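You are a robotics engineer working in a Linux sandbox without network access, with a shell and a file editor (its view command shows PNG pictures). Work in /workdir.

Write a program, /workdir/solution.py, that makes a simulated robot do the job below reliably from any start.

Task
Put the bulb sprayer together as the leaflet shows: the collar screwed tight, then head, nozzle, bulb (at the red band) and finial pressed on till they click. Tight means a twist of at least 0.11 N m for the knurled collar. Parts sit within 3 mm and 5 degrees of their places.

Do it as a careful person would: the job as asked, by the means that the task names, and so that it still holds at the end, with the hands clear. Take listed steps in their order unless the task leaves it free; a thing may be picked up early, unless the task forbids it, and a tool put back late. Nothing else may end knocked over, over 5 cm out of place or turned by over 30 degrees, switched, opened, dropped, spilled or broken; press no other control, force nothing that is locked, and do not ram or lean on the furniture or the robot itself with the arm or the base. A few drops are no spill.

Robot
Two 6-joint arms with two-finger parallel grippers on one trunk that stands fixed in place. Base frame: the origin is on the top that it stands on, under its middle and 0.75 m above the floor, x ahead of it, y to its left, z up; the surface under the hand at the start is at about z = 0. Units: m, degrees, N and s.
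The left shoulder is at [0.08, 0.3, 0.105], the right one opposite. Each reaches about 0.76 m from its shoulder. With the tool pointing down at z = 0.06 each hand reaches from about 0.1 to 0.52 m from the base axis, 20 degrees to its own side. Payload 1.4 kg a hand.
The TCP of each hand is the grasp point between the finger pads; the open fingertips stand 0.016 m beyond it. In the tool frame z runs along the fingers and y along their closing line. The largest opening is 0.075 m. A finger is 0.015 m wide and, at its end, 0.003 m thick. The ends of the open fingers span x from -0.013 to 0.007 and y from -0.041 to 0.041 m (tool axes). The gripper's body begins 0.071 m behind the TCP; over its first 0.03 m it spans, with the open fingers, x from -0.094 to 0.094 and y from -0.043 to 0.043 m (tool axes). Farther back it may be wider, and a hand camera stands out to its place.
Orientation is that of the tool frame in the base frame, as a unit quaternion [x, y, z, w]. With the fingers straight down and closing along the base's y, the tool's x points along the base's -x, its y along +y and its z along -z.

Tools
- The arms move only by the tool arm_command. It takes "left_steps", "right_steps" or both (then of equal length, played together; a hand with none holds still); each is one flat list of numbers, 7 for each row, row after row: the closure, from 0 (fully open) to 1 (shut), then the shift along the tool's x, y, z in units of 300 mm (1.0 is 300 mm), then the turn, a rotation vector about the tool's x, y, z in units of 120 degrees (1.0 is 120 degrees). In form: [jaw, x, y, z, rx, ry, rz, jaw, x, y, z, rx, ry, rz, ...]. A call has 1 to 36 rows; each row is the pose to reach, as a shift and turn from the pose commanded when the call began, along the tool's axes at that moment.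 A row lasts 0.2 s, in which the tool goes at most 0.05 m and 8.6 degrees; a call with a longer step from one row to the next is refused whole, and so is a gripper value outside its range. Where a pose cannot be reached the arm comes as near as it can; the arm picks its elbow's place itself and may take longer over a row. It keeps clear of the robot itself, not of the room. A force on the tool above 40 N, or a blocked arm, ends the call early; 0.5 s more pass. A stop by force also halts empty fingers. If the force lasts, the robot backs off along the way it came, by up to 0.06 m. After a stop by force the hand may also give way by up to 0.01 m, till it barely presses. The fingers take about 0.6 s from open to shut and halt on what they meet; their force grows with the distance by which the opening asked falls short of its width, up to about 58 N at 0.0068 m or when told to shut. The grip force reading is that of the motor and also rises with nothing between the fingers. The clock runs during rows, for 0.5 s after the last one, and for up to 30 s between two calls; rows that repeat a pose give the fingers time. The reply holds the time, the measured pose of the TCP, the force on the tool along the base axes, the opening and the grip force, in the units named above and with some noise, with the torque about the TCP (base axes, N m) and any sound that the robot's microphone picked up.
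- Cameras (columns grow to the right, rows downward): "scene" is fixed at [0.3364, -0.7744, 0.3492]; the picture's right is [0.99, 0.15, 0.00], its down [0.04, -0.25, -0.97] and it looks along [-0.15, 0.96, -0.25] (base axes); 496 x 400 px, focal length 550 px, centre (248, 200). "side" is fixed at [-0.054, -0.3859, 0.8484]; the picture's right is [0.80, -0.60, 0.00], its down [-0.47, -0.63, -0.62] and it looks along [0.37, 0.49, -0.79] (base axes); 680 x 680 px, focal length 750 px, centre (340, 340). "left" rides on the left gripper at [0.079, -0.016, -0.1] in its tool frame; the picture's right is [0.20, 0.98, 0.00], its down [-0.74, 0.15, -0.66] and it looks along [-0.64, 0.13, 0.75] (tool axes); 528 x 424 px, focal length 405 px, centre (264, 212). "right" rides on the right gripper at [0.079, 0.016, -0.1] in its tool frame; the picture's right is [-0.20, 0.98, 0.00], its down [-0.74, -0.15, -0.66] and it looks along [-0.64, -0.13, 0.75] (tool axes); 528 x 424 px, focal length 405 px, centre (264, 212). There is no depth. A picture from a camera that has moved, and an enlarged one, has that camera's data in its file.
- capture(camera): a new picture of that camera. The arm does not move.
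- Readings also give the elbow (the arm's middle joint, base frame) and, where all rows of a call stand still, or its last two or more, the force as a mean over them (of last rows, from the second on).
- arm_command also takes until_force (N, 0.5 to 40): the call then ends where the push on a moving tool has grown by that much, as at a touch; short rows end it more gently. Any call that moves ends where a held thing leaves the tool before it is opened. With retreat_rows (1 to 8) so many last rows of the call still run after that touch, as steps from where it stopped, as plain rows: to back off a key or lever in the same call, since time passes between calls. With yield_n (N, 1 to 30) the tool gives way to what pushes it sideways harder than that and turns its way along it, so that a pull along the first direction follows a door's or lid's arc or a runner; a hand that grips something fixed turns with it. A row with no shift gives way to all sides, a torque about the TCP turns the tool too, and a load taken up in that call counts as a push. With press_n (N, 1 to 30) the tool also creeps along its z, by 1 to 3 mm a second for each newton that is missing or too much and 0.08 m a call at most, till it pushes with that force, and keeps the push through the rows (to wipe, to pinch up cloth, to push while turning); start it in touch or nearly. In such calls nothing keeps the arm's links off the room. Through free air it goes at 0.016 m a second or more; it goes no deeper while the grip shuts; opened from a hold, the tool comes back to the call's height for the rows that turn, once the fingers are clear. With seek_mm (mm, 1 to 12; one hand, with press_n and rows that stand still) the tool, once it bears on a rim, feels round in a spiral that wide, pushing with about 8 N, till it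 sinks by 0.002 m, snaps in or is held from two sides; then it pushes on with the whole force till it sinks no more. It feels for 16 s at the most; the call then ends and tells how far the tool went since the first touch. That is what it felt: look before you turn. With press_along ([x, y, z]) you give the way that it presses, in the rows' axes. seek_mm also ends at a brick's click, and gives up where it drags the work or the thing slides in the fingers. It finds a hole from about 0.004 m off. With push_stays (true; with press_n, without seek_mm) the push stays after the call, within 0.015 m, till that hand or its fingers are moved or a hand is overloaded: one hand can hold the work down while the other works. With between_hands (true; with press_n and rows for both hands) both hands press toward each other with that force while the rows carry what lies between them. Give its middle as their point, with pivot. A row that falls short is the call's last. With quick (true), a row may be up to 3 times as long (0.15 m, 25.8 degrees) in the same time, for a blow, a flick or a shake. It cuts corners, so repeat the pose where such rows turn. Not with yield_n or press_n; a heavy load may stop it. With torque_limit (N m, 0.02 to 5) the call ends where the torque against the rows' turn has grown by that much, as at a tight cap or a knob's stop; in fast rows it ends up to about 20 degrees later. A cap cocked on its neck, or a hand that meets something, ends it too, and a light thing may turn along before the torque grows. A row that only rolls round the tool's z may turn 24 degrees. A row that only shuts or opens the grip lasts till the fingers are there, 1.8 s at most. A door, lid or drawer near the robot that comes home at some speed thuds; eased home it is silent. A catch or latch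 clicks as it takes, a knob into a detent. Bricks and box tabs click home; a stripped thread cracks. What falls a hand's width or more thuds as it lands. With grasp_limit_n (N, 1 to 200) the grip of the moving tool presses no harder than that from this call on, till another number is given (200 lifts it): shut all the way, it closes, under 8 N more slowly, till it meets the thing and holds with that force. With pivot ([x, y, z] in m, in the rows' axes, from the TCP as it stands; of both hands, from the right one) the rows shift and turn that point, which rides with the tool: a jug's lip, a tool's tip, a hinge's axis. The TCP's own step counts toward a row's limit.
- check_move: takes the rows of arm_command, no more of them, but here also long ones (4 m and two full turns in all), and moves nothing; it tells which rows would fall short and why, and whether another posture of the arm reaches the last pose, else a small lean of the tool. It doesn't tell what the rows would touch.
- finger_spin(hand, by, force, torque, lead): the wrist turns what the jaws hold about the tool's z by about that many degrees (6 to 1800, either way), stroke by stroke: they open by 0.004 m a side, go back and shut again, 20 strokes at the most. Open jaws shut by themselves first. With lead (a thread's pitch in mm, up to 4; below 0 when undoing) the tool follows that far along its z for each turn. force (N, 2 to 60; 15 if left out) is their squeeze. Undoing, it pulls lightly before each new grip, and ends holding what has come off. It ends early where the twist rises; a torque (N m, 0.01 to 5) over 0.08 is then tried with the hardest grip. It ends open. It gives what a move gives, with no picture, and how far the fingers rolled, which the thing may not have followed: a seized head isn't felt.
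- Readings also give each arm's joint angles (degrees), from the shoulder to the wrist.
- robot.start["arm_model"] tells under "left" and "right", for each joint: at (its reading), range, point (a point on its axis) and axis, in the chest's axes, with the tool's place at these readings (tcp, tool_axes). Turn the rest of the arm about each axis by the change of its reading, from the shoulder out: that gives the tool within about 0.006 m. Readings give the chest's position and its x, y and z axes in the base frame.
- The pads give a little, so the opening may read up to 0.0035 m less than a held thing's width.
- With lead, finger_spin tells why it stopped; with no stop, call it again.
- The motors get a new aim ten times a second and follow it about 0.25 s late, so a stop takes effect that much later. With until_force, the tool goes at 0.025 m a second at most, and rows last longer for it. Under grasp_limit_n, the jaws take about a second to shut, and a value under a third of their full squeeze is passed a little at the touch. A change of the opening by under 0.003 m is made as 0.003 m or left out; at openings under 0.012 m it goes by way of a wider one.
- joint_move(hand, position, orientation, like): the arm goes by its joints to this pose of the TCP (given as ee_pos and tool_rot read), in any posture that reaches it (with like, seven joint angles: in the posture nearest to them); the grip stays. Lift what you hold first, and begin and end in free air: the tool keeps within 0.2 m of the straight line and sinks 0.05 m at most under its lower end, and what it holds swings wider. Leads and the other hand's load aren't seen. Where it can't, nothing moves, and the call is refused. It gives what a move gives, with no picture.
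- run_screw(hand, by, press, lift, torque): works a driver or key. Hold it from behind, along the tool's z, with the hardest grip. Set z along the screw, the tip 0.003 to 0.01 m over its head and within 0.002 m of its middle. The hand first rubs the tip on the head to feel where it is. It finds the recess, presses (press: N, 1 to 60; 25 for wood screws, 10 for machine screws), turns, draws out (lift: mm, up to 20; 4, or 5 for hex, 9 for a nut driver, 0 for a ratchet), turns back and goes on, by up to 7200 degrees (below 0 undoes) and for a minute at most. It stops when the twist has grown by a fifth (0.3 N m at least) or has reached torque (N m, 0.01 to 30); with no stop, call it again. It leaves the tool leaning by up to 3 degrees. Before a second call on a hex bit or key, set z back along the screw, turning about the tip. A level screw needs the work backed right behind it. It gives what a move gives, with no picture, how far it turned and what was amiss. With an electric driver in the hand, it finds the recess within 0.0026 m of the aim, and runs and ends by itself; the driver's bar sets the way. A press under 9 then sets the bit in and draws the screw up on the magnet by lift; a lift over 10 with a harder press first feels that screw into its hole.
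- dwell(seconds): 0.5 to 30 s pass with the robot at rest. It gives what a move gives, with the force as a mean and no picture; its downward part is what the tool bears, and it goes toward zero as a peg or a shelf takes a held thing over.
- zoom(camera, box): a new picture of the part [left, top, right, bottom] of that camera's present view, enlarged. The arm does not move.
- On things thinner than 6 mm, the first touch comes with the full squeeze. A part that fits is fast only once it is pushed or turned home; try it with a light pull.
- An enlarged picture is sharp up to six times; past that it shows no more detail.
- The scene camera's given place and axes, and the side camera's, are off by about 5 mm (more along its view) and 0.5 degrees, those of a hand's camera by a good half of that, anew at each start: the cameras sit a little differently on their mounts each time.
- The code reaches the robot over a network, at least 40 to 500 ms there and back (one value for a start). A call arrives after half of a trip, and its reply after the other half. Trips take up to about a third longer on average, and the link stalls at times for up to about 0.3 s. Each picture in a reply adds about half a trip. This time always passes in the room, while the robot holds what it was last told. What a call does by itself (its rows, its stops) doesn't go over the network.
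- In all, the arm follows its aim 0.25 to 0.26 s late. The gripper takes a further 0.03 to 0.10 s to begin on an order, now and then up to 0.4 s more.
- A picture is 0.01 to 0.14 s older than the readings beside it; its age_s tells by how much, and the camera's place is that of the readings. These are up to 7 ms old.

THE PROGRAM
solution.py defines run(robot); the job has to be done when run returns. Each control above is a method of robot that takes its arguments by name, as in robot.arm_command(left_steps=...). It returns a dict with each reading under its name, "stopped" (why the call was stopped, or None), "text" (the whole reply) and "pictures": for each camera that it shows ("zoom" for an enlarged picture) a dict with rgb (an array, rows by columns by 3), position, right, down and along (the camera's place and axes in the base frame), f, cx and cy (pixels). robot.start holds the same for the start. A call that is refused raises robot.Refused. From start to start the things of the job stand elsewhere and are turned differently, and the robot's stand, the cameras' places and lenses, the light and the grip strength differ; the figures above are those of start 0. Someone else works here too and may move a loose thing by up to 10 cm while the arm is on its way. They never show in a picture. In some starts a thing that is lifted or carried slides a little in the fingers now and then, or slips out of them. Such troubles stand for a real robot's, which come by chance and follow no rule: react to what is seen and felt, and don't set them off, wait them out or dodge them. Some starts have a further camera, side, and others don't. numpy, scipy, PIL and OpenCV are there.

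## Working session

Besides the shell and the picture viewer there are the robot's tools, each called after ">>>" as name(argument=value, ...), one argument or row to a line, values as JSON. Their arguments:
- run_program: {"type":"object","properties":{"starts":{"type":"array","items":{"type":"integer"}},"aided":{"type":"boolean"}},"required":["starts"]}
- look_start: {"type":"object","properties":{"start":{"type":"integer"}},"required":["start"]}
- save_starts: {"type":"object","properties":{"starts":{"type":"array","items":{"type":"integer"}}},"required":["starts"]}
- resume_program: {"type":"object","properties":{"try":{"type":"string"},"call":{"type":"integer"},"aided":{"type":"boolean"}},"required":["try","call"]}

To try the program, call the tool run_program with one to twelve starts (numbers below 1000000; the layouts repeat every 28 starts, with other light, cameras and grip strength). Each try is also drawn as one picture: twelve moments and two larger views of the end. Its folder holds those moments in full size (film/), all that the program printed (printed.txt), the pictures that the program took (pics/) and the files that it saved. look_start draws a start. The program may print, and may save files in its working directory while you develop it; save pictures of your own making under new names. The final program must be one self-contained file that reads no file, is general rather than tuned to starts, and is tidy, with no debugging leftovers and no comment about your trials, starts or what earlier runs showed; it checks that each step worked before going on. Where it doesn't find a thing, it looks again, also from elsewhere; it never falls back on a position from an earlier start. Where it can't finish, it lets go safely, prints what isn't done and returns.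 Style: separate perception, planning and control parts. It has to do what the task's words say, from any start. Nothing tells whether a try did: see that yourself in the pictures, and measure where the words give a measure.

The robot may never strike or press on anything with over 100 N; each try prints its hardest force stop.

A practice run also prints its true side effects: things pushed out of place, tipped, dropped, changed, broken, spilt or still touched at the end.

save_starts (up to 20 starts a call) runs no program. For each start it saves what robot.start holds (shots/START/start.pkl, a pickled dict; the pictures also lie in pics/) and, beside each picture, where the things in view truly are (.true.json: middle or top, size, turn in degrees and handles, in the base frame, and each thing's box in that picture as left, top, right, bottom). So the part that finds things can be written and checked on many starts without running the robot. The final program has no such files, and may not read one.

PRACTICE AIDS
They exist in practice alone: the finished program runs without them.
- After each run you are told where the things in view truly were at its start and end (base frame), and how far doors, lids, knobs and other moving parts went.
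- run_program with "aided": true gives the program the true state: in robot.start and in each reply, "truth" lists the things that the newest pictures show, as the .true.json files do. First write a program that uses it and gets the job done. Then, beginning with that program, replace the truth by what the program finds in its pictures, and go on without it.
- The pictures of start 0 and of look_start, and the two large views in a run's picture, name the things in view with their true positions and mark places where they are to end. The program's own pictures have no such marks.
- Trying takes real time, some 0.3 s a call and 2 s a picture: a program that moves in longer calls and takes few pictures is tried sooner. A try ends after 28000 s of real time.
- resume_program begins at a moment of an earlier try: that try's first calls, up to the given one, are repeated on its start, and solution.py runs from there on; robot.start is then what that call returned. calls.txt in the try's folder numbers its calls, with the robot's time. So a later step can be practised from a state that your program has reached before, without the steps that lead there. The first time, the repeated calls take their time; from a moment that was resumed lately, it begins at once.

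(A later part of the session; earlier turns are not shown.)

```bash
cd /workdir; cat src/h_job.py
```

```text
# ======================================================================================
# The job
# ======================================================================================

STATION = np.array([0.24, 0.02])
COLLAR_HEIGHT, COLLAR_WIDTH = SEATS["collar"][2, 3] + 17 * MM, GRIPS["collar"][0].width
CORNERS = np.array(list(itertools.product((-1, 1), repeat=3)))
TABLE = np.stack(np.meshgrid(np.arange(0.02, 0.44, 0.03), np.arange(-0.33, 0.4, 0.03), [0.015]), -1).reshape(-1, 3)
TABLE = TABLE[cdist(TABLE[:, :2], [[0, 0], BASE["left"][:2], BASE["right"][:2]]).min(1) > 0.08]
# How near to its seat a part has to be held before it may be let go to drop there; the others are pressed till they click.
DROPS = {"ring": 5 * MM, "tube": 3 * MM, "collar": 14 * MM}
NUDGE, PUSHES = 8, (30, 33, 36)
SURE, ATTEMPTS = 0.56, 6
# A plan or a fit that has no solution counts as a mishap too.
MISHAPS = Failed, ValueError, LookupError, np.linalg.LinAlgError


class Job:
    def __init__(self, robot):
        self.calibration, self.scene = Calibration(), Scene()
        self.rig = Rig(robot, self.calibration, self.scene)
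        self.planner = Planner(self.scene, self.calibration, robot.start["pictures"])
        self.doubted, self.taken, self.widths, self.lookouts = set(), {}, {}, []
        self.station, self.askew, self.turned = None, np.eye(4), 0.0

    # ---- moving about

    def go(self, hand, goal, floor=0.0):
        """Takes a hand to a pose by a clear route, the other hand giving way if it has to."""
        route = self.planner.route(hand, goal, self.rig.gap(hand), floor)
        if route is None and self.scene.holder("flacon") != OTHER[hand] and self.park(OTHER[hand]):
            route = self.planner.route(hand, goal, self.rig.gap(hand), floor)
        if route is None:
            raise Failed(f"no clear route for the {hand} hand")
        self.travel(hand, route)

    def travel(self, hand, route):
        """Follows a route. A hand that is stopped on it goes back a little."""
        stopped = self.rig.follow(hand, route)
        if stopped:
            reached = np.argmin(norm((route - self.rig.tool(hand)).reshape(-1, 16)))
            if reached:
                self.rig.follow(hand, route[:reached][::-1][:4])
            raise Failed(f"the {hand} hand stopped on its way: {stopped}")

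    def park(self, hand):
        """Takes a hand up and out of the way. Returns whether it moved."""
        goal = self.planner.parking(hand)
        route = self.planner.route(hand, goal, self.rig.gap(hand)) if norm((goal - self.rig.tool(hand))[:3, 3]) > 0.03 else None
        if route is not None:
            self.travel(hand, route)
        return route is not None

    def open(self, hand, gap=FULL_GAP):
        """Opens a hand, first taking it where there is room for that."""
        if abs(self.rig.gap(hand) - gap) > 3 * MM:
            if self.planner.room(hand).clearance(self.rig.tool(hand), gap)[0] < 3 * MM:
                self.park(hand)
            self.rig.jaws(hand, gap)

    def admits(self, hand, tools, gap):
        """Opens a hand and tells whether the robot's own guard would let it go through some poses like that."""
        self.open(hand, gap)
        return self.rig.admits(hand, tools)

    # ---- looking

    def scan(self, hand, points, wanted, count):
        """Pictures of the wanted points from a few places, well above whatever may stand about."""
        for each in (hand, OTHER[hand]):
            self.park(each)
        self.open(hand)
        views = []
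        for tool in self.planner.survey(hand, points, wanted, count, 0.11):
            route = self.planner.route(hand, tool, FULL_GAP, 0.1)
            if route is not None:
                self.travel(hand, route)
                views.append(self.rig.look(hand))
        return views

    def survey(self):
        """Looks the whole table over, learns the arms' errors and finds the board and the parts."""
        scene, views = self.scene, []
        for hand in HANDS:
            wanted = ramp(TABLE[:, 1] * SIDE[hand], -0.16, -0.06) * (0.3 + ramp(TABLE[:, 0], 0.08, 0.14))
            own = self.scan(hand, TABLE, wanted, 8)
            for view in own:
                self.calibration.add(view)
            self.calibration.learn_mount(own)
            views += own
        if not self.calibration.solve():
            raise Failed("the board is not in sight")
        scene.board = self.calibration.board_pose()
        scene.poses.update({name: scene.board @ T for name, T in STOWED.items()})
        self.rig.update()
        for view in views:
            view.pose = self.calibration.camera(view.state)
            view.grippers[0] = self.calibration.tool(view.state), view.state.gap
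        for name in ("flacon", "head", "collar", "finial", "ring"):
            self.locate(name, views)

    def locate(self, name, views=()):
        """Finds a resting part. Till it is sure, it looks closer at the likeliest place, round the last known one, or everywhere."""
        scene, views = self.scene, list(views)
        last = scene.poses.get(name)
        hints = [last] * (last is not None and name != "flacon") + ([scene.seat(name)] if name in SEATS and last is not None else [])
        visited = []
        for _ in range(7):
            finder = Finder(views, scene.board)
            rating, T = finder.find(name, scene.members(name), scene.solids([name]), hints) if views else (0.0, None)
            fresh = T is not None and not any(norm(T[:2, 3] - place) < 0.02 for place in visited)
            if rating > (SURE if fresh else SURE - 0.1):
                scene.poses[name] = T
                self.doubted.discard(name)
                return
            if fresh and rating > 0.35:
                visited.append(T[:2, 3])
                points, count = apply(T, SHAPES[name].centre) + CORNERS * [0.025, 0.025, 0.005], 3
            elif last is not None and not views:
                points, count = TABLE[np.argsort(norm(TABLE[:, :2] - last[:2, 3]))[:50]], 4
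            else:
                points, count = TABLE, 5
            free = [hand for hand in HANDS if hand not in scene.held]
            for hand in free if len(points) == len(TABLE) else [max(free, key=lambda h: SIDE[h] * points[:, 1].mean())]:
                views += self.scan(hand, points, (0.01 + ramp(points[:, 1] * SIDE[hand], -0.16, -0.06)) / (0.3 + finder.shown(points)), count)
        raise Failed(f"the {name} can't be found")

    def around(self, name, room):
        T = self.scene.poses[name]
        hull = np.vstack([apply(T @ place, shape.hull[::4]) for shape, place in self.scene.members(name)])
        return (hull[:, None] + CORNERS * room).reshape(-1, 3)

    def recheck(self, name, hand):
        """Has a hand's camera confirm where a resting part is."""
        view = self.rig.look(hand, self.around(name, 8 * MM))
        view.slack = FIRM
        T = self.scene.poses[name]
        upright = abs(T[2, 2]) > 0.995
        body = Body(self.scene.members(name), T, information([4 * MM, 4 * MM, 0.6 * MM], [0.3, 0.3, 3] if upright else [2, 2, 10]), 7 * MM)
        fit_bodies([view], [body], self.scene.solids([name]))
        if body.support < 0.3 or body.colour < 0.35:
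            raise Lost(name)
        self.scene.poses[name] = body.pose

    def measure(self, hand, name):
        """Looks with both cameras at a held part and at what it goes on. The part may have slid in the jaws."""
        scene, tool = self.scene, self.rig.tool(hand)
        part, base = scene.mating(hand, name)
        points = np.vstack([base.centre + CORNERS * 17 * MM, apply(part.pose, Z * 10 * MM) + CORNERS * 15 * MM])
        own, other = (self.rig.look(h, points) for h in (hand, OTHER[hand]))
        own.slack, read, other.pose = FIRM, other.pose, self.askew @ other.pose
        part, base = fit_pair([own, other], [part, base], scene.solids([name, "flacon"]), tool @ pose(Z * 9 * MM), tool @ self.taken[hand])
        for thing, body in (("flacon", base), (name, part)):
            if body.support < 0.28 or body.colour < 0.3:
                raise Lost(thing)
        self.askew = other.pose @ inverse(read)
        scene.held[hand] = name, inverse(tool) @ part.pose
        scene.poses.update({name: part.pose, "flacon": base.pose})
        if scene.holder("flacon"):
            scene.held[OTHER[hand]] = "flacon", inverse(self.rig.tool(OTHER[hand])) @ base.pose

    # ---- taking and laying down

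    def take(self, name, pick):
        hand, scene, rig = pick.hand, self.scene, self.rig
        self.park(OTHER[hand])
        way = Z if pick.from_above else -(scene.poses[name] @ pick.grasp)[:3, 2]
        before = shifted(scene.skewed(name, pick.skew) @ pick.grasp, way * STANDOFF)
        if self.planner.room(hand).clearance(before, FULL_GAP)[0] < 8 * MM or not self.admits(hand, [before, shifted(before, -way * 0.01)], FULL_GAP):
            self.open(hand, pick.width + 2 * JAW_ROOM)
        self.go(hand, before)
        self.recheck(name, hand)
        scene.poses[name] = scene.skewed(name, pick.skew)
        tool = scene.poses[name] @ pick.grasp
        rig.closure[hand] = 1 - (pick.width + 2 * JAW_ROOM) / FULL_GAP
        rig.straight(hand, shifted(tool, way * 0.025))
        rig.straight(hand, shifted(tool, way * 5 * MM), until_force=9)
        for higher in (0, 1.3 * MM, 2.6 * MM):
            rig.steer(hand, shifted(tool, way * higher), tool[:3, 3], way, 1.1 * MM, 0.9 * MM, 5)
            rig.jaws(hand, 0)
            spare = rig.gap(hand) - pick.width
            if abs(spare) < 4.5 * MM:
                break
            rig.jaws(hand, max(pick.width, rig.gap(hand)) + 2 * JAW_ROOM)
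            if spare < 0 or higher > 2 * MM or name not in STOWED:
                raise Lost(name)
        in_hand = inverse(rig.tool(hand)) @ scene.poses[name]
        across = inverse(pick.grasp)[1, :3]
        in_hand = twisted(in_hand, np.r_[0, 0, 0, np.cross(in_hand[:3, :3] @ across, Y)], apply(in_hand, pick.grasp[:3, 3]))
        self.taken[hand], self.widths[hand] = shifted(in_hand, -Y * apply(in_hand, pick.grasp[:3, 3])[1]), rig.gap(hand)
        scene.held[hand] = name, self.taken[hand]
        rig.update()

    def release(self, hand):
        self.rig.jaws(hand, self.rig.gap(hand) + 2 * JAW_ROOM)
        if self.scene.held.pop(hand, [None])[0] == "flacon":
            self.scene.stand_flacon()

    def lay(self, hand, goal):
        name, in_hand = self.scene.held[hand]
        tool = goal @ inverse(in_hand)
        self.go(hand, shifted(tool, Z * 6 * MM))
        self.rig.straight(hand, shifted(tool, -Z * 1.5 * MM), until_force=8)
        self.release(hand)
        self.scene.poses[name] = shifted(goal, (self.scene.poses[name] - goal)[:3, 3] * [1, 1, 0])

    def choose(self, name):
        """The best grasp on a part that the robot's own guard allows, or None."""
        for pick in itertools.islice(self.planner.picks(name), 120):
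            self.park(OTHER[pick.hand])
            tool = self.scene.skewed(name, pick.skew) @ pick.grasp
            if self.admits(pick.hand, shifted(np.array([tool] * 3), np.outer([STANDOFF, STANDOFF / 2, -2 * MM], Z)), pick.width + 2 * JAW_ROOM):
                return pick
        return None

    def shove(self, name):
        """Pushes a part that can't be taken where it lies to a freer place, and finds it again."""
        scene, rig = self.scene, self.rig
        for hand, first, shift in itertools.islice(self.planner.shoves(name), 0 if name in STOWED else 120):
            self.park(OTHER[hand])
            if self.admits(hand, shifted(np.array([first] * 4), [Z * STANDOFF, 0 * Z, shift / 2, shift]), SHOVE_GAP):
                break
        else:
            raise Failed(f"no way to take the {name}")
        self.go(hand, shifted(first, Z * STANDOFF))
        before = apply(scene.poses[name], SHAPES[name].centre)
        self.recheck(name, hand)
        first = shifted(first, apply(scene.poses[name], SHAPES[name].centre) - before)
        rig.straight(hand, shifted(first, Z * 5 * MM), until_force=9)
        rig.steer(hand, first, first[:3, 3], Z, 1.5 * MM, 1.5 * MM, 3)
        rig.straight(hand, shifted(first, shift), step=5 * MM, until_force=9)
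        scene.poses[name] = shifted(scene.poses[name], (rig.tool(hand) - first)[:3, 3] * [1, 1, 0])
        self.doubted.add(name)
        self.locate(name)

    def fetch(self, name):
        """Takes a part so that it can be put on, shifting it or laying it down anew on the way if need be. Returns the hand."""
        for _ in range(5):
            pick, axis = self.choose(name), self.scene.poses[name][:3, 2]
            if pick is None:
                self.shove(name)
                continue
            self.take(name, pick)
            if name == "tube" and axis[2] > 0.9:
                self.travel(pick.hand, line_between(self.rig.tool(pick.hand), shifted(self.rig.tool(pick.hand), axis * (TRAVEL[name] + HOVER))))
            if pick.lay is None:
                return pick.hand
            self.lay(pick.hand, pick.lay)
        raise Failed(f"the {name} does not come to lie as needed")

    def place_flacon(self):
        """Stands the flacon where both hands can work on it."""
        scene, planner = self.scene, self.planner
        F = scene.poses["flacon"]
        if self.station is not None and norm(F[:2, 3] - self.station) < 0.04:
            return
        for hand, (name, _) in list(scene.held.items()):
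            self.lay(hand, planner.laying(hand))
        spots = planner.free_spots("flacon", STATION, 2, 0.02)
        if norm(spots[0][:2] - F[:2, 3]) > 0.03:
            pick = planner.move("flacon", [(3 * k, pose(spot, F[:3, :3])) for k, spot in enumerate(spots)])
            self.take("flacon", pick)
            self.lay(pick.hand, pick.lay)
        self.station = scene.poses["flacon"][:2, 3].copy()

    # ---- putting parts on

    def present(self, hand, name):
        """Brings a held part before its seat, with the other hand watching it or holding the sprayer against it."""
        other, planner = OTHER[hand], self.planner
        if name in BRACES:
            seated, pick = planner.bracing(hand, name)
            on_flacon = inverse(self.scene.poses["flacon"]) @ seated
            self.take("flacon", pick)
            seated = self.scene.poses["flacon"] @ on_flacon
        else:
            seated, self.lookouts = planner.watching(hand, name)
        self.go(hand, shifted(seated, self.scene.seat(name)[:3, 2] * (TRAVEL[name] + HOVER)))
        self.askew = np.eye(4)
        if name not in BRACES and not self.watch(other):
            raise Failed(f"the {other} hand has no view of the {name}'s seat")

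    def watch(self, hand):
        """Takes a hand to the best lookout that is left and unlike those it has had. Returns whether there was one."""
        self.open(hand)
        while self.lookouts:
            tool = self.lookouts.pop(0)
            route = self.planner.route(hand, tool, FULL_GAP)
            if route is not None:
                self.travel(hand, route)
                self.lookouts, self.askew = [T for T in self.lookouts if norm((T - tool)[:3, 3]) > 0.05], np.eye(4)
                return True
        return False

    def line_up(self, hand, name, short):
        """Steers a held part, by what both cameras see, till it is in line with its seat and `short` of it."""
        scene = self.scene
        for _ in range(4):
            seat = scene.seat(name)
            if scene.slant(name) > 14:
                raise Failed(f"the {name} has swung in the jaws")
            self.rig.steer(hand, scene.aimed(hand, name, short), apply(seat, Z * short), seat[:3, 2], 0.5 * MM, 2.5 * MM)
            self.measure(hand, name)
            if norm(scene.short_of_seat(name)[:2]) < 0.7 * MM and scene.slant(name) < 2:
                return

    def slide(self, hand, name, way):
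        """Moves a held part toward its seat (or, below 0, away from it), till it has gone that far or meets something."""
        self.rig.straight(hand, shifted(self.rig.tool(hand), -self.scene.seat(name)[:3, 2] * way), step=5 * MM, until_force=8)

    def drops_home(self, hand, name):
        """Whether a part is held so near to its seat that it may be let go."""
        self.measure(hand, name)
        off = self.scene.short_of_seat(name)
        return off[2] < DROPS[name] and norm(off[:2]) < 3 * MM

    def clicks_home(self, hand, name, force, clicks):
        """Presses a part on, and returns whether it clicked or is in as far as the hardest push takes it.
        One that goes on from above is only nudged till it has entered, as it would swing in the jaws."""
        scene, rig = self.scene, self.rig
        for _ in range(2):
            if rig.clicks > clicks:
                break
            self.measure(hand, name)
            off = scene.short_of_seat(name)
            entered = off[2] < TRAVEL[name] / 2
            if norm(off[:2]) > (2.5 * MM if entered else 1.2 * MM):
                break
            most = force if entered or name in BRACES else NUDGE
            reached = rig.push(hand, -scene.seat(name)[:3, 2], scene.poses[name][:3, 3], most, scene.holder("flacon"))
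            if most > NUDGE:
                return rig.clicks > clicks or off[2] < 2.5 * MM and reached > PUSHES[-1] - 1
        return rig.clicks > clicks

    def put_on(self, hand, name):
        """Guides a part that is before its seat on to it, and lets go."""
        scene, clicks, short = self.scene, self.rig.clicks, TRAVEL[name] + 2.5 * MM
        for force in PUSHES:
            self.measure(hand, name)
            self.line_up(hand, name, short)
            self.slide(hand, name, scene.short_of_seat(name)[2] + 0.5 * MM)
            if self.drops_home(hand, name) if name in DROPS else self.clicks_home(hand, name, force, clicks):
                self.release(hand)
                if scene.holder("flacon"):
                    self.release(OTHER[hand])
                scene.mount(name)
                return
            short = min(scene.short_of_seat(name)[2] + 3 * MM, TRAVEL[name] + 2.5 * MM)
            if name not in BRACES:
                self.watch(OTHER[hand])
        raise Failed(f"the {name} does not go on")

    def fit(self, name):
        if name in DROPS and not self.scene.holder(name) and norm(self.scene.short_of_seat(name)) < DROPS[name]:
            return self.scene.mount(name)
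        self.place_flacon()
        if name in BRACES and not self.scene.holder(name):
            self.face_front()
        hand = self.scene.holder(name) or self.fetch(name)
        self.present(hand, name)
        self.put_on(hand, name)

    # ---- turning

    def grip_collar(self, hand, tools):
        """Grips the collar at the first of some upright poses about its axis. Returns them as the hand now stands."""
        rig, opening = self.rig, COLLAR_WIDTH + 2 * JAW_ROOM
        self.park(OTHER[hand])
        there = norm((tools[0] - rig.tool(hand))[:3, 3]) < 0.012 and rig.tool(hand)[2, 2] < -0.99 and abs(rig.gap(hand) - opening) < 5 * MM
        if not there or "head" in self.scene.fitted:
            self.open(hand)
            self.go(hand, shifted(tools[0], Z * 0.03))
            before = self.scene.poses["flacon"].copy()
            self.recheck("flacon", hand)
            tools = shifted(tools, (self.scene.poses["flacon"] - before)[:3, 3] * [1, 1, 0])
            rig.closure[hand] = 1 - opening / FULL_GAP
            rig.straight(hand, shifted(tools[0], Z * 4 * MM), until_force=9)
        else:
            self.travel(hand, self.planner.swivel(hand, shifted(tools[0], Z * 4 * MM)))
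        rig.steer(hand, tools[0], tools[0, :3, 3], Z, 1 * MM, 2.5 * MM, 3)
        rig.jaws(hand, 0)
        if abs(rig.gap(hand) - COLLAR_WIDTH) > 4.5 * MM:
            self.release(hand)
            raise Lost("flacon")
        return shifted(tools, (rig.tool(hand) - tools[0])[:3, 3] * [0.5, 0.5, 1])

    def tighten(self, name):
        """Screws the collar down stroke by stroke, bearing on it so that the mat holds the flacon.
        It is tight when, near the thread's end, the torque stops the hand twice running."""
        rig, planner, stops = self.rig, self.planner, 0
        yaws = np.arange(360, -360, -7.5)
        hand = max(HANDS, key=lambda h: len(planner.stroke(h, COLLAR_HEIGHT, COLLAR_WIDTH, yaws))
                   - 50 * norm((rig.tool(h) - self.scene.poses["flacon"])[:3, 3]))
        for _ in range(10):
            tools = self.grip_collar(hand, planner.stroke(hand, COLLAR_HEIGHT, COLLAR_WIDTH, yaws)[:34])
            roll = rig.states[hand].q[5]
            try:
                stopped = rig.screw(hand, tools[:8] if stops else tools, 24, 0.2)
            finally:
                self.turned += abs(rig.states[hand].q[5] - roll)
                self.release(hand)
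            stops = stops + 1 if stopped and self.turned > 500 else 0
            if stops >= 2 or stops and self.turned > 1000:
                return
        raise Failed(f"the {name} does not come tight")

    def face_front(self):
        """Turns the sprayer by its collar till the head's red end faces the robot."""
        for _ in range(4):
            F = self.scene.poses["flacon"]
            wanted, yaw = turn_to_front(F), FRONT - turn_to_front(F)
            if abs(wanted) < FRONT_TOLERANCE:
                return
            options = []
            for hand, across in itertools.product(HANDS, (0, 180)):
                tools = self.planner.stroke(hand, COLLAR_HEIGHT, COLLAR_WIDTH, yaw + across + np.linspace(0, wanted, 2 + int(abs(wanted) / 8)))
                if len(tools) > 1 and abs(tools[0, :3, 0] @ F[:3, 0]) > 0.9999:
                    options.append((len(tools), hand, tools))
            if not options:
                raise Failed("no hand can turn the sprayer")
            _, hand, tools = max(options, key=lambda option: option[0])
            tools = self.grip_collar(hand, tools)
            self.scene.held[hand] = "flacon", inverse(self.rig.tool(hand)) @ pose(self.scene.poses["flacon"][:3, 3], F[:3, :3])
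            self.widths[hand] = self.rig.gap(hand)
            self.travel(hand, tools)
            self.release(hand)

    # ---- mishaps

    def regroup(self, keep):
        """Brings the hands and what is known back into order after a mishap. A part that is held well may be kept."""
        scene, rig = self.scene, self.rig
        for hand in sorted(scene.held, key=lambda h: scene.held[h][0] == "flacon"):
            name = scene.held[hand][0]
            rig.stay(hand, 2)
            if abs(rig.gap(hand) - self.widths[hand]) > 2.5 * MM:
                self.doubted.add(name)
            if rig.gap(hand) < 2 * MM or name == "flacon" and scene.poses[name][2, 3] < BOARD_TOP + 5 * MM:
                self.release(hand)
            elif name != "flacon" and norm(scene.short_of_seat(name)[:2]) < 6 * MM and scene.short_of_seat(name)[2] < TRAVEL[name] + 4 * MM:
                self.slide(hand, name, scene.short_of_seat(name)[2] - TRAVEL[name] - HOVER)
        for hand, (name, _) in list(scene.held.items()):
            if not keep or name in self.doubted or name == "flacon":
                self.lay(hand, self.planner.laying(hand))
        for name in sorted(self.doubted & set(scene.poses), key=lambda name: name != "flacon"):
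            self.locate(name)

    def persist(self, step, *arguments):
        """Does a step, and tries it anew after each mishap."""
        for attempt in range(ATTEMPTS):
            try:
                if attempt:
                    self.regroup(keep=attempt % 2)
                return step(*arguments)
            except MISHAPS as failure:
                print(f"Mishap: {failure}.")
                if isinstance(failure, Lost):
                    self.doubted.add(failure.name)
        raise Failed("it failed too often")

    def withdraw(self):
        """Lays down what is still held and takes both hands clear."""
        self.doubted.clear()
        for step in [functools.partial(self.regroup, False)] * 2 + [functools.partial(self.park, hand) for hand in HANDS * 2]:
            try:
                step()
            except MISHAPS as failure:
                print(f"Mishap while withdrawing: {failure}.")


STEPS = [("finding the parts", Job.survey), ("the ring", Job.fit, "ring"), ("the dip tube", Job.fit, "tube"), ("the collar", Job.fit, "collar"),
         ("tightening the collar", Job.tighten, "collar"), ("the head", Job.fit, "head"), ("the nozzle", Job.fit, "nozzle"),
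         ("the bulb", Job.fit, "bulb"), ("the finial", Job.fit, "finial")]


def run(robot):
    job = Job(robot)
    for done, (_, step, *arguments) in enumerate(STEPS):
        try:
            job.persist(step, job, *arguments)
        except Failed:
            print("Not done: " + ", ".join(title for title, *_ in STEPS[done:]) + ".")
            break
    else:
        print("The sprayer is together.")
    job.withdraw()
```

```bash
cd /workdir; cut -c1-260 runs/041_start3/log.txt | tail -60; echo; echo ======; cut -c1-260 runs/041_start31/log.txt | tail -50
```

```text
    cand finial 132,282 t81 r0.35 v1
    cand finial 256,75 t0 r0.00 v4
    cand finial 131,281 t94 r0.32 v1
    cand finial 129,282 t80 r0.22 v1
    cand finial 138,272 t178 r0.30 v1
    cand finial 157,243 t99 r0.11 v2
    cand finial 160,243 t80 r0.13 v2
    cand finial 168,240 t177 r0.11 v2
    cand finial 159,235 t114 r0.12 v2
  locate finial 0.35 [126.6 270.7   6.1] 14
    cand finial 132,282 t81 r0.35 v1
    cand finial 256,75 t0 r0.00 v4
    cand finial 131,281 t94 r0.32 v1
    cand finial 129,282 t80 r0.22 v1
    cand finial 138,272 t178 r0.30 v1
    cand finial 157,230 t98 r0.13 v3
    cand finial 159,240 t80 r0.12 v3
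    cand finial 168,237 t177 r0.13 v3
    cand finial 158,230 t113 r0.13 v3
  locate finial 0.35 [126.6 270.7   6.1] 24
    cand finial 132,282 t81 r0.35 v1
    cand finial 256,75 t0 r0.00 v4
    cand finial 131,281 t94 r0.32 v1
    cand finial 129,282 t80 r0.22 v1
    cand finial 138,272 t178 r0.30 v1
  locate finial 0.35 [126.6 270.7   6.1] 34
    cand finial 132,282 t78 r0.42 v2
    cand finial 256,75 t1 r0.00 v4
    cand finial 133,280 t97 r0.51 v3
    cand finial 129,282 t78 r0.37 v3
    cand finial 135,273 t175 r0.44 v3
  locate finial 0.51 [130.3 267.5  10.5] 44
   #291 check left hand would fall short: row 5, 7, 8 (row 5: the arm would meet the robot's body; short by 0.008 m and 2.0 degrees; another posture of the arm reaches the last pose)
   #292 check every row is in reach
  fit113 finial d[ 0.4  0.7 -0.1] a8.1 s0.89 c0.76; views
  steer 1.2/1.7 0.7/1.4
   #298 622s arm_command {'until_force': 9} l F[1.9 1.9 2.1] T[-0.02, 0.11, -0.01] gap6.2  left hand out of reach, approached as far as the arm can: row 1 (row 1: the arm would meet the robot's body; short by 0.004 m and 0.0 degrees)
   #299 623s arm_command {} l F[ 3.2  2.  -0.6] T[-0.07, 0.13, 0.02] gap6.2  left hand out of reach, approached as far as the arm can: row 1 (row 1: the arm would meet the robot's body; short by 0.008 m and 0.0 degrees)
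MISHAP #299 Failed('the left hand stopped on its way: out of reach') | travel:1904 < park:1911 < scan:1931 < locate:1985 < shove:2094 < f:2470
== checkpoint mishap299 call 299 real 473s
   #300 624s arm_command {} l F[2.3 2.2 1.3] T[-0.05, 0.15, -0.04] gap6.2  left hand out of reach, approached as far as the arm can: row 1 (row 1: the arm would meet the robot's body; short by 0.015 m and 0.0 degrees)
MISHAP #300 Failed('the left hand stopped on its way: out of reach') | travel:1904 < park:1911 < scan:1931 < locate:1985 < regroup:2306 < f:2470
== checkpoint mishap300 call 300 real 473s
   #301 625s arm_command {} l F[ 2.   2.  -0.6] T[-0.07, 0.13, 0.01] gap6.2  left hand out of reach, approached as far as the arm can: row 1 (row 1: the arm would meet the robot's body; short by 0.015 m and 0.0 degrees)
MISHAP #301 Failed('the left hand stopped on its way: out of reach') | travel:1904 < park:1911 < scan:1931 < locate:1985 < regroup:2306 < f:2470
== checkpoint mishap301 call 301 real 474s
Traceback (most recent call last):
  File "solution.py", line 2499, in run
    job.persist(Job.shove,job,'finial')
    ~~~~~~~~~~~^^^^^^^^^^^^^^^^^^^^^^^^
  File "solution.py", line 2438, in <lambda>
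    old=getattr(cls,name); setattr(cls,name,lambda *a,**k: f(old,*a,**k))
                                                           ~^^^^^^^^^^^^
  File "solution.py", line 2477, in _
    old(job,logged(step),*a); save(job,step.__name__+''.join(a[1:])); P('   cpu %.0f'%time.process_time())
    ~~~^^^^^^^^^^^^^^^^^^^^^
  File "solution.py", line 2319, in persist
    raise Failed("it failed too often")
<run_path>.Failed: it failed too often


======
    cand finial 370,204 t80 r0.00 v1
    cand finial 355,217 t179 r0.36 v1
    cand finial 121,200 t99 r0.33 v1
    cand finial 111,207 t81 r0.29 v1
    cand finial 118,196 t176 r0.31 v1
  locate finial 0.38 [110.4 199.2   5.3] 4
    cand finial 123,199 t78 r0.38 v1
    cand finial 255,74 t1 r0.00 v2
    cand finial 368,207 t99 r0.28 v1
    cand finial 370,204 t80 r0.00 v1
    cand finial 355,217 t179 r0.36 v1
    cand finial 121,200 t99 r0.33 v1
    cand finial 111,207 t81 r0.29 v1
    cand finial 118,196 t176 r0.31 v1
  locate finial 0.38 [110.4 199.2   5.3] 4
    cand finial 123,199 t78 r0.38 v1
    cand finial 255,73 t1 r0.00 v4
    cand finial 121,200 t99 r0.33 v1
    cand finial 111,207 t81 r0.29 v1
    cand finial 118,196 t176 r0.31 v1
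    cand finial 368,202 t97 r0.18 v2
    cand finial 364,203 t80 r0.15 v2
    cand finial 355,218 t179 r0.15 v2
    cand finial 332,286 t99 r0.10 v3
    cand finial 344,285 t79 r0.13 v3
    cand finial 335,275 t179 r0.16 v3
  locate finial 0.38 [110.4 199.2   5.3] 14
    cand finial 123,199 t78 r0.38 v1
    cand finial 255,73 t1 r0.00 v4
    cand finial 121,200 t99 r0.33 v1
    cand finial 111,207 t81 r0.29 v1
    cand finial 118,196 t176 r0.31 v1
    cand finial 359,221 t98 r0.11 v4
    cand finial 360,220 t82 r0.10 v4
  locate finial 0.38 [110.4 199.2   5.3] 24
    cand finial 122,200 t80 r0.58 v2
    cand finial 255,72 t0 r0.00 v4
    cand finial 121,201 t98 r0.49 v2
    cand finial 122,200 t80 r0.57 v2
    cand finial 359,221 t99 r0.10 v4
    cand finial 358,221 t82 r0.09 v4
  locate finial 0.58 [109.4 200.    6. ] 34
   #407 check every row is in reach
take finial left lean -60  #407
   #409 check every row is in reach
  fit142 finial d[ 0.4 -0.7 -0.2] a0.4 s0.83 c0.57; views
  steer 1.0/3.2 0.7/0.9 0.6/-0.4
  shut left 14.8 #417
== checkpoint fetchfinial call 417 real 491s
   cpu 46
```

```bash
cd /workdir; cat src/g_control.py; sed -n 1,599p src/f_plan.py | grep -n "def " 
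```

```text
# ======================================================================================
# Control
# ======================================================================================

def read_joints(hand, reply):
    """An arm's joint angles, made finer by the tool pose that is read beside them."""
    q = np.delete(reply[f"{hand}_joint angles"], 2)
    read = pose(reply[f"{hand}_ee_pos"], Rotation.from_quat(reply[f"{hand}_tool_rot"]).as_matrix())
    J, frames = jacobian(hand, q)
    weights = 1 / np.r_[[0.11 * MM] * 3, np.radians([0.06] * 3)]
    wanted = np.r_[twist_between(frames[-1], read, frames[-1][:3, 3]) * weights, np.zeros(6)]
    return q + np.degrees(np.linalg.lstsq(np.vstack([J * weights[:, None], np.eye(6) / np.radians(0.04)]), wanted, rcond=None)[0])


JOINT_STIFFNESS = np.array([150, 370, 350, 20, 15, 11.0])


def efforts(hand, q, force, lever):
    """The joints' torques with which a hand exerts a force at a lever from its TCP."""
    return jacobian(hand, q)[0].T @ np.r_[force, np.cross(lever, force)]


def yielding(hand, q, force, lever):
    """Degrees by which each joint gives way under those torques."""
    return np.degrees(efforts(hand, q, force, lever) / JOINT_STIFFNESS)


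class Rig:
    """Sends moves to the robot, takes pictures and keeps the scene up with the readings."""

    ROWS = 36
    PLAY = 2.5 * MM

    def __init__(self, robot, calibration, scene):
        self.robot, self.calibration, self.scene = robot, calibration, scene
        self.closure = dict.fromkeys(HANDS, 0.0)
        self.ways = dict.fromkeys(HANDS, np.zeros(6))
        self.reply, self.states, self.clicks = robot.start, {}, 0
        self.update()

    def update(self):
        for hand in HANDS:
            self.states[hand] = ArmState(hand, read_joints(hand, self.reply), self.ways[hand], self.reply[f"{hand}_finger_gap"])
            self.scene.put(hand, self.calibration.tool(self.states[hand]), self.states[hand].gap)

    def tool(self, hand):
        return self.scene.hands[hand][0]

    def gap(self, hand):
        return self.scene.hands[hand][1]

    def call(self, control, **arguments):
        try:
            self.reply = getattr(self.robot, control)(**arguments)
        except self.robot.Refused as refusal:
            raise Failed(f"{control} was refused: {refusal}") from None
        self._listen(self.reply)
        self.update()
        return self.reply

    def _listen(self, reply):
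        self.clicks += any("click" in line or "snap" in line for line in reply["text"].split("\n") if line.startswith("heard"))
        return reply

    @staticmethod
    def _rows(hand, joints, closure):
        """Rows that lead from the first of these commanded joint angles through the others."""
        tools = forward(hand, joints)
        steps = inverse(tools[0]) @ tools[1:]
        turns = np.degrees(Rotation.from_matrix(steps[:, :3, :3]).as_rotvec())
        return np.column_stack([np.full(len(steps), closure), steps[:, :3, 3] / 0.3, turns / 120]).ravel().tolist()

    def admits(self, hand, tools):
        """Whether the robot's own guard lets a hand, as wide open as it is, go through some poses. Nothing moves."""
        joints = np.array([self.calibration.joints_for(hand, T) for T in (self.tool(hand), *tools)])
        if np.isnan(joints).any():
            return False
        joints = np.vstack([np.linspace(joints[0], joints[1], 6), joints[2:]])
        try:
            text = self.robot.check_move(**{f"{hand}_steps": self._rows(hand, joints, self.closure[hand])})["text"]
        except self.robot.Refused:
            return True
        short = re.search(r"fall short: row ([\d, ]+)", text)
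        return not short or int(short[1].split(",")[-1]) < len(joints) - len(tools)

    def send(self, joints, **options):
        """Plays joint angles for one hand or both. Returns why they stopped early, or None."""
        for hand, q in joints.items():
            for step in np.diff(q, axis=0):
                self.ways[hand] = np.clip(self.ways[hand] + step / 0.15, -1, 1)
        reply = self.call("arm_command", **{f"{hand}_steps": self._rows(hand, q, self.closure[hand]) for hand, q in joints.items()}, **options)
        return reply["stopped"] or ("out of reach" if "out of reach" in reply["text"] else None)

    def _joints(self, hand, tools):
        joints = np.array([self.calibration.joints_for(hand, T) for T in (self.tool(hand), *tools)])
        if np.isnan(joints).any():
            raise Failed(f"the {hand} arm is too short for its move")
        return joints

    def follow(self, hand, tools, **options):
        """Takes a hand through true poses."""
        tools = np.vstack([line_between(a, b, 0.04, 7.7) for a, b in zip((self.tool(hand), *tools), tools)])
        joints = self._joints(hand, tools)
        for first in range(0, len(tools), self.ROWS):
            stopped = self.send({hand: joints[first:first + self.ROWS + 1]}, **options)
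            if stopped and (self.reply["stopped"] or norm((self.tool(hand) - tools[:first + self.ROWS][-1])[:3, 3]) > 0.015):
                return stopped
        return None

    def straight(self, hand, goal, step=0.02, **options):
        return self.follow(hand, line_between(self.tool(hand), goal, step), **options)

    def stay(self, hand, rows, **options):
        return self.follow(hand, [self.tool(hand)] * rows, **options)

    def steer(self, hand, goal, point, axis, within, short, steps=7):
        """Brings a hand toward a pose along an axis, in short steps that each mend the sideways error of a point that
        rides with it (given at the goal). Going one way only keeps the joints' friction as it will be further in."""
        off = twist_between(goal, self.tool(hand), point)
        if norm(off[:3]) > 9 * MM or norm(off[3:]) > np.radians(3) or off[:3] @ axis < -1 * MM:
            self.straight(hand, shifted(goal, axis * 4 * MM))
        for _ in range(steps):
            off = twist_between(goal, self.tool(hand), point)
            ahead, aside = off[:3] @ axis, off[:3] - axis * (off[:3] @ axis)
            if norm(aside) < within and -1.2 * MM < ahead < short:
                return
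            step = np.r_[-0.8 * aside - axis * np.clip(0.7 * ahead, -2 * MM, 2.5 * MM), -0.8 * off[3:]]
            self.follow(hand, [twisted(self.tool(hand), step, point + off[:3])])

    def force(self, hand):
        return np.array(self.reply.get(f"{hand}_mean force", self.reply[f"{hand}_ft_force"]))

    def _unload(self, commands):
        self.send({hand: np.linspace(command, self.states[hand].q, 5) for hand, command in commands.items()})

    def push(self, hand, way, point, most, brace=None):
        """Pushes ever harder along a line, up to a force or till a click is heard; a second hand may brace against it.
        The joints are soft, so each is commanded ahead by what it will yield, and what it still yields is mended.
        Returns the force that it came to."""
        ways = {hand: way, **({brace: -way} if brace else {})}
        first = {h: self.tool(h) for h in ways}
        commands = {h: self.states[h].q for h in ways}
        offs = dict.fromkeys(ways, np.zeros(6))
        force, idle, clicks = 0.0, self.force(hand) @ way, self.clicks
        for _ in range(18):
            more, goals = np.clip(most - force, 1.5, 3.5), {}
            for h, along in ways.items():
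                q, lever = self.states[h].q, first[h][:3, 3] - point
                shift = offs[h][:3] - way * (offs[h][:3] @ way) * (h == hand)
                mend = np.linalg.solve(jacobian(h, q)[0], np.r_[shift + np.cross(offs[h][3:], lever), offs[h][3:]])
                goals[h] = commands[h] + yielding(h, q, along * more, -lever) - np.clip(0.6 * np.degrees(mend), -3, 3)
            stopped = self.send({h: np.linspace(commands[h], goals[h], 3)[[0, 1, 2, 2, 2]] for h in ways})
            if self.reply["stopped"]:
                if self.clicks > clicks:
                    return force
                raise Failed(f"the push was cut short: {stopped}")
            commands, force = goals, 0.5 * idle - self.force(hand) @ way
            for h, along in ways.items():
                self.states[h].load = -efforts(h, self.states[h].q, along * max(force - 2, 0), point - first[h][:3, 3])
                offs[h] = twist_between(first[h], self.calibration.tool(self.states[h]), point)
            strayed = any(norm(np.cross(off[:3], way)) > 6 * MM or norm(off[:3]) > 0.015 or norm(off[3:]) > np.radians(6) for off in offs.values())
            if self.clicks > clicks or force > most - 1 or strayed or stopped:
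                break
        self._unload(commands)
        return force

    def screw(self, hand, tools, force, torque):
        """Turns a hand through poses while it bears down with a force. Returns whether the torque stopped it."""
        joints = self._joints(hand, shifted(tools, -Z * self.PLAY))
        joints[1:] += [yielding(hand, q, -Z * force, 0 * Z) for q in joints[1:]]
        stopped = self.send({hand: np.linspace(joints[0], joints[1], 4)})
        stopped = stopped or self.send({hand: joints[1:]}, torque_limit=torque)
        if not self.reply["stopped"]:
            self._unload({hand: self.states[hand].q + joints[-1] - self._joints(hand, tools[-1:])[-1]})
        if stopped and "torque" not in stopped:
            raise Failed(f"the turn was cut short: {stopped}")
        return bool(stopped)

    def jaws(self, hand, gap, **options):
        self.closure[hand] = float(np.clip(1 - gap / FULL_GAP, 0, 1))
        self.stay(hand, 1, **options)

    def look(self, hand, points=None):
        """A picture from a hand's camera, enlarged round the points if there are any."""
        state = self.states[hand]
        where = self.calibration.camera(state)
        if points is None:
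            picture = self._listen(self.robot.capture(camera=hand))["pictures"][hand]
        else:
            eye = Eye(self.robot.start["pictures"][hand], where)
            pixels = np.clip(eye.project(points), 0, eye.size)
            half = eye.size / 2 * np.clip((np.ptp(pixels, axis=0) / eye.size).max(), 1 / 6, 0.98)
            middle = np.clip((pixels.min(0) + pixels.max(0)) / 2, half, eye.size - half)
            box = np.r_[middle - half, middle + half].astype(int).tolist()
            picture = self._listen(self.robot.zoom(camera=hand, box=box))["pictures"]["zoom"]
        return self.scene.block(View(picture, where, state), hand, self.tool(hand))
10:    def __init__(self):
17:    def members(self, name):
20:    def solids(self, skip=()):
23:    def load(self, hand):
28:    def holder(self, name):
31:    def seat(self, name):
34:    def short_of_seat(self, name):
37:    def slant(self, name):
40:    def skewed(self, name, degrees):
45:    def aimed(self, hand, name, short):
50:    def stand_flacon(self, front=None):
54:    def mount(self, name):
60:    def put(self, hand, tool, gap):
66:    def mating(self, hand, name):
75:    def block(self, eye, hand, tool):
82:def covering_balls(hand, tool):
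93:    def __init__(self, scene, hand, other=None, skip=(), floor=0.0):
105:    def _bound(group):
109:    def ground(self, points):
116:    def clearance(self, tools, gap, load=()):
125:        def from_hand(rows, points):
129:        def from_arm(rows, things):
171:def turn_to_front(T):
179:    def __init__(self, grips, members):
194:    def by_kind(self, costs):
216:    def __init__(self, scene, calibration, lenses):
221:    def margin(self, hand, tools):
224:    def room(self, hand, **options):
227:    def _alone(self, hand, **options):
233:    def _within_reach(self, hand, tools):
239:    def _sweep(hand, a, b):
245:    def _search(self, hand, starts, goals, free_part):
249:        def grow(tree, target):
270:    def route(self, hand, goal, gap, floor=0.0, margin=0.012):
277:        def exits(T, clear):
287:        def free_part(joints):
303:    def parking(hand):
308:    def _lookouts(self, hand, targets, distances, elevations):
316:    def eye(self, hand, tool, **traits):
321:    def shown(self, hand, tool, points, solids=()):
328:    def survey(self, hand, points, wanted, count, floor):
351:    def viewpoints(self, hand, point, rate, others, count):
369:    def watching(self, hand, name):
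392:    def imagining(self, hand, tool, gap=None):
401:    def grasps(self, name):
407:    def costs(self, room, tools, widths, way, use=True, shut=True):
425:    def _at_rest(self, hand, name, T, use=True):
435:    def _on_seat(self, hand, name):
442:    def seatings(self, hand, name):
455:    def bracing(self, hand, name):
479:    def stroke(self, hand, height, width, yaws):
488:    def swivel(self, hand, goal):
496:    def free_spots(self, name, wish, count, needed):
508:    def move(self, name, goals, hands=HANDS):
522:    def laying(self, hand):
540:    def picks(self, name):
569:    def _rests(self, name):
578:    def shoves(self, name):
```

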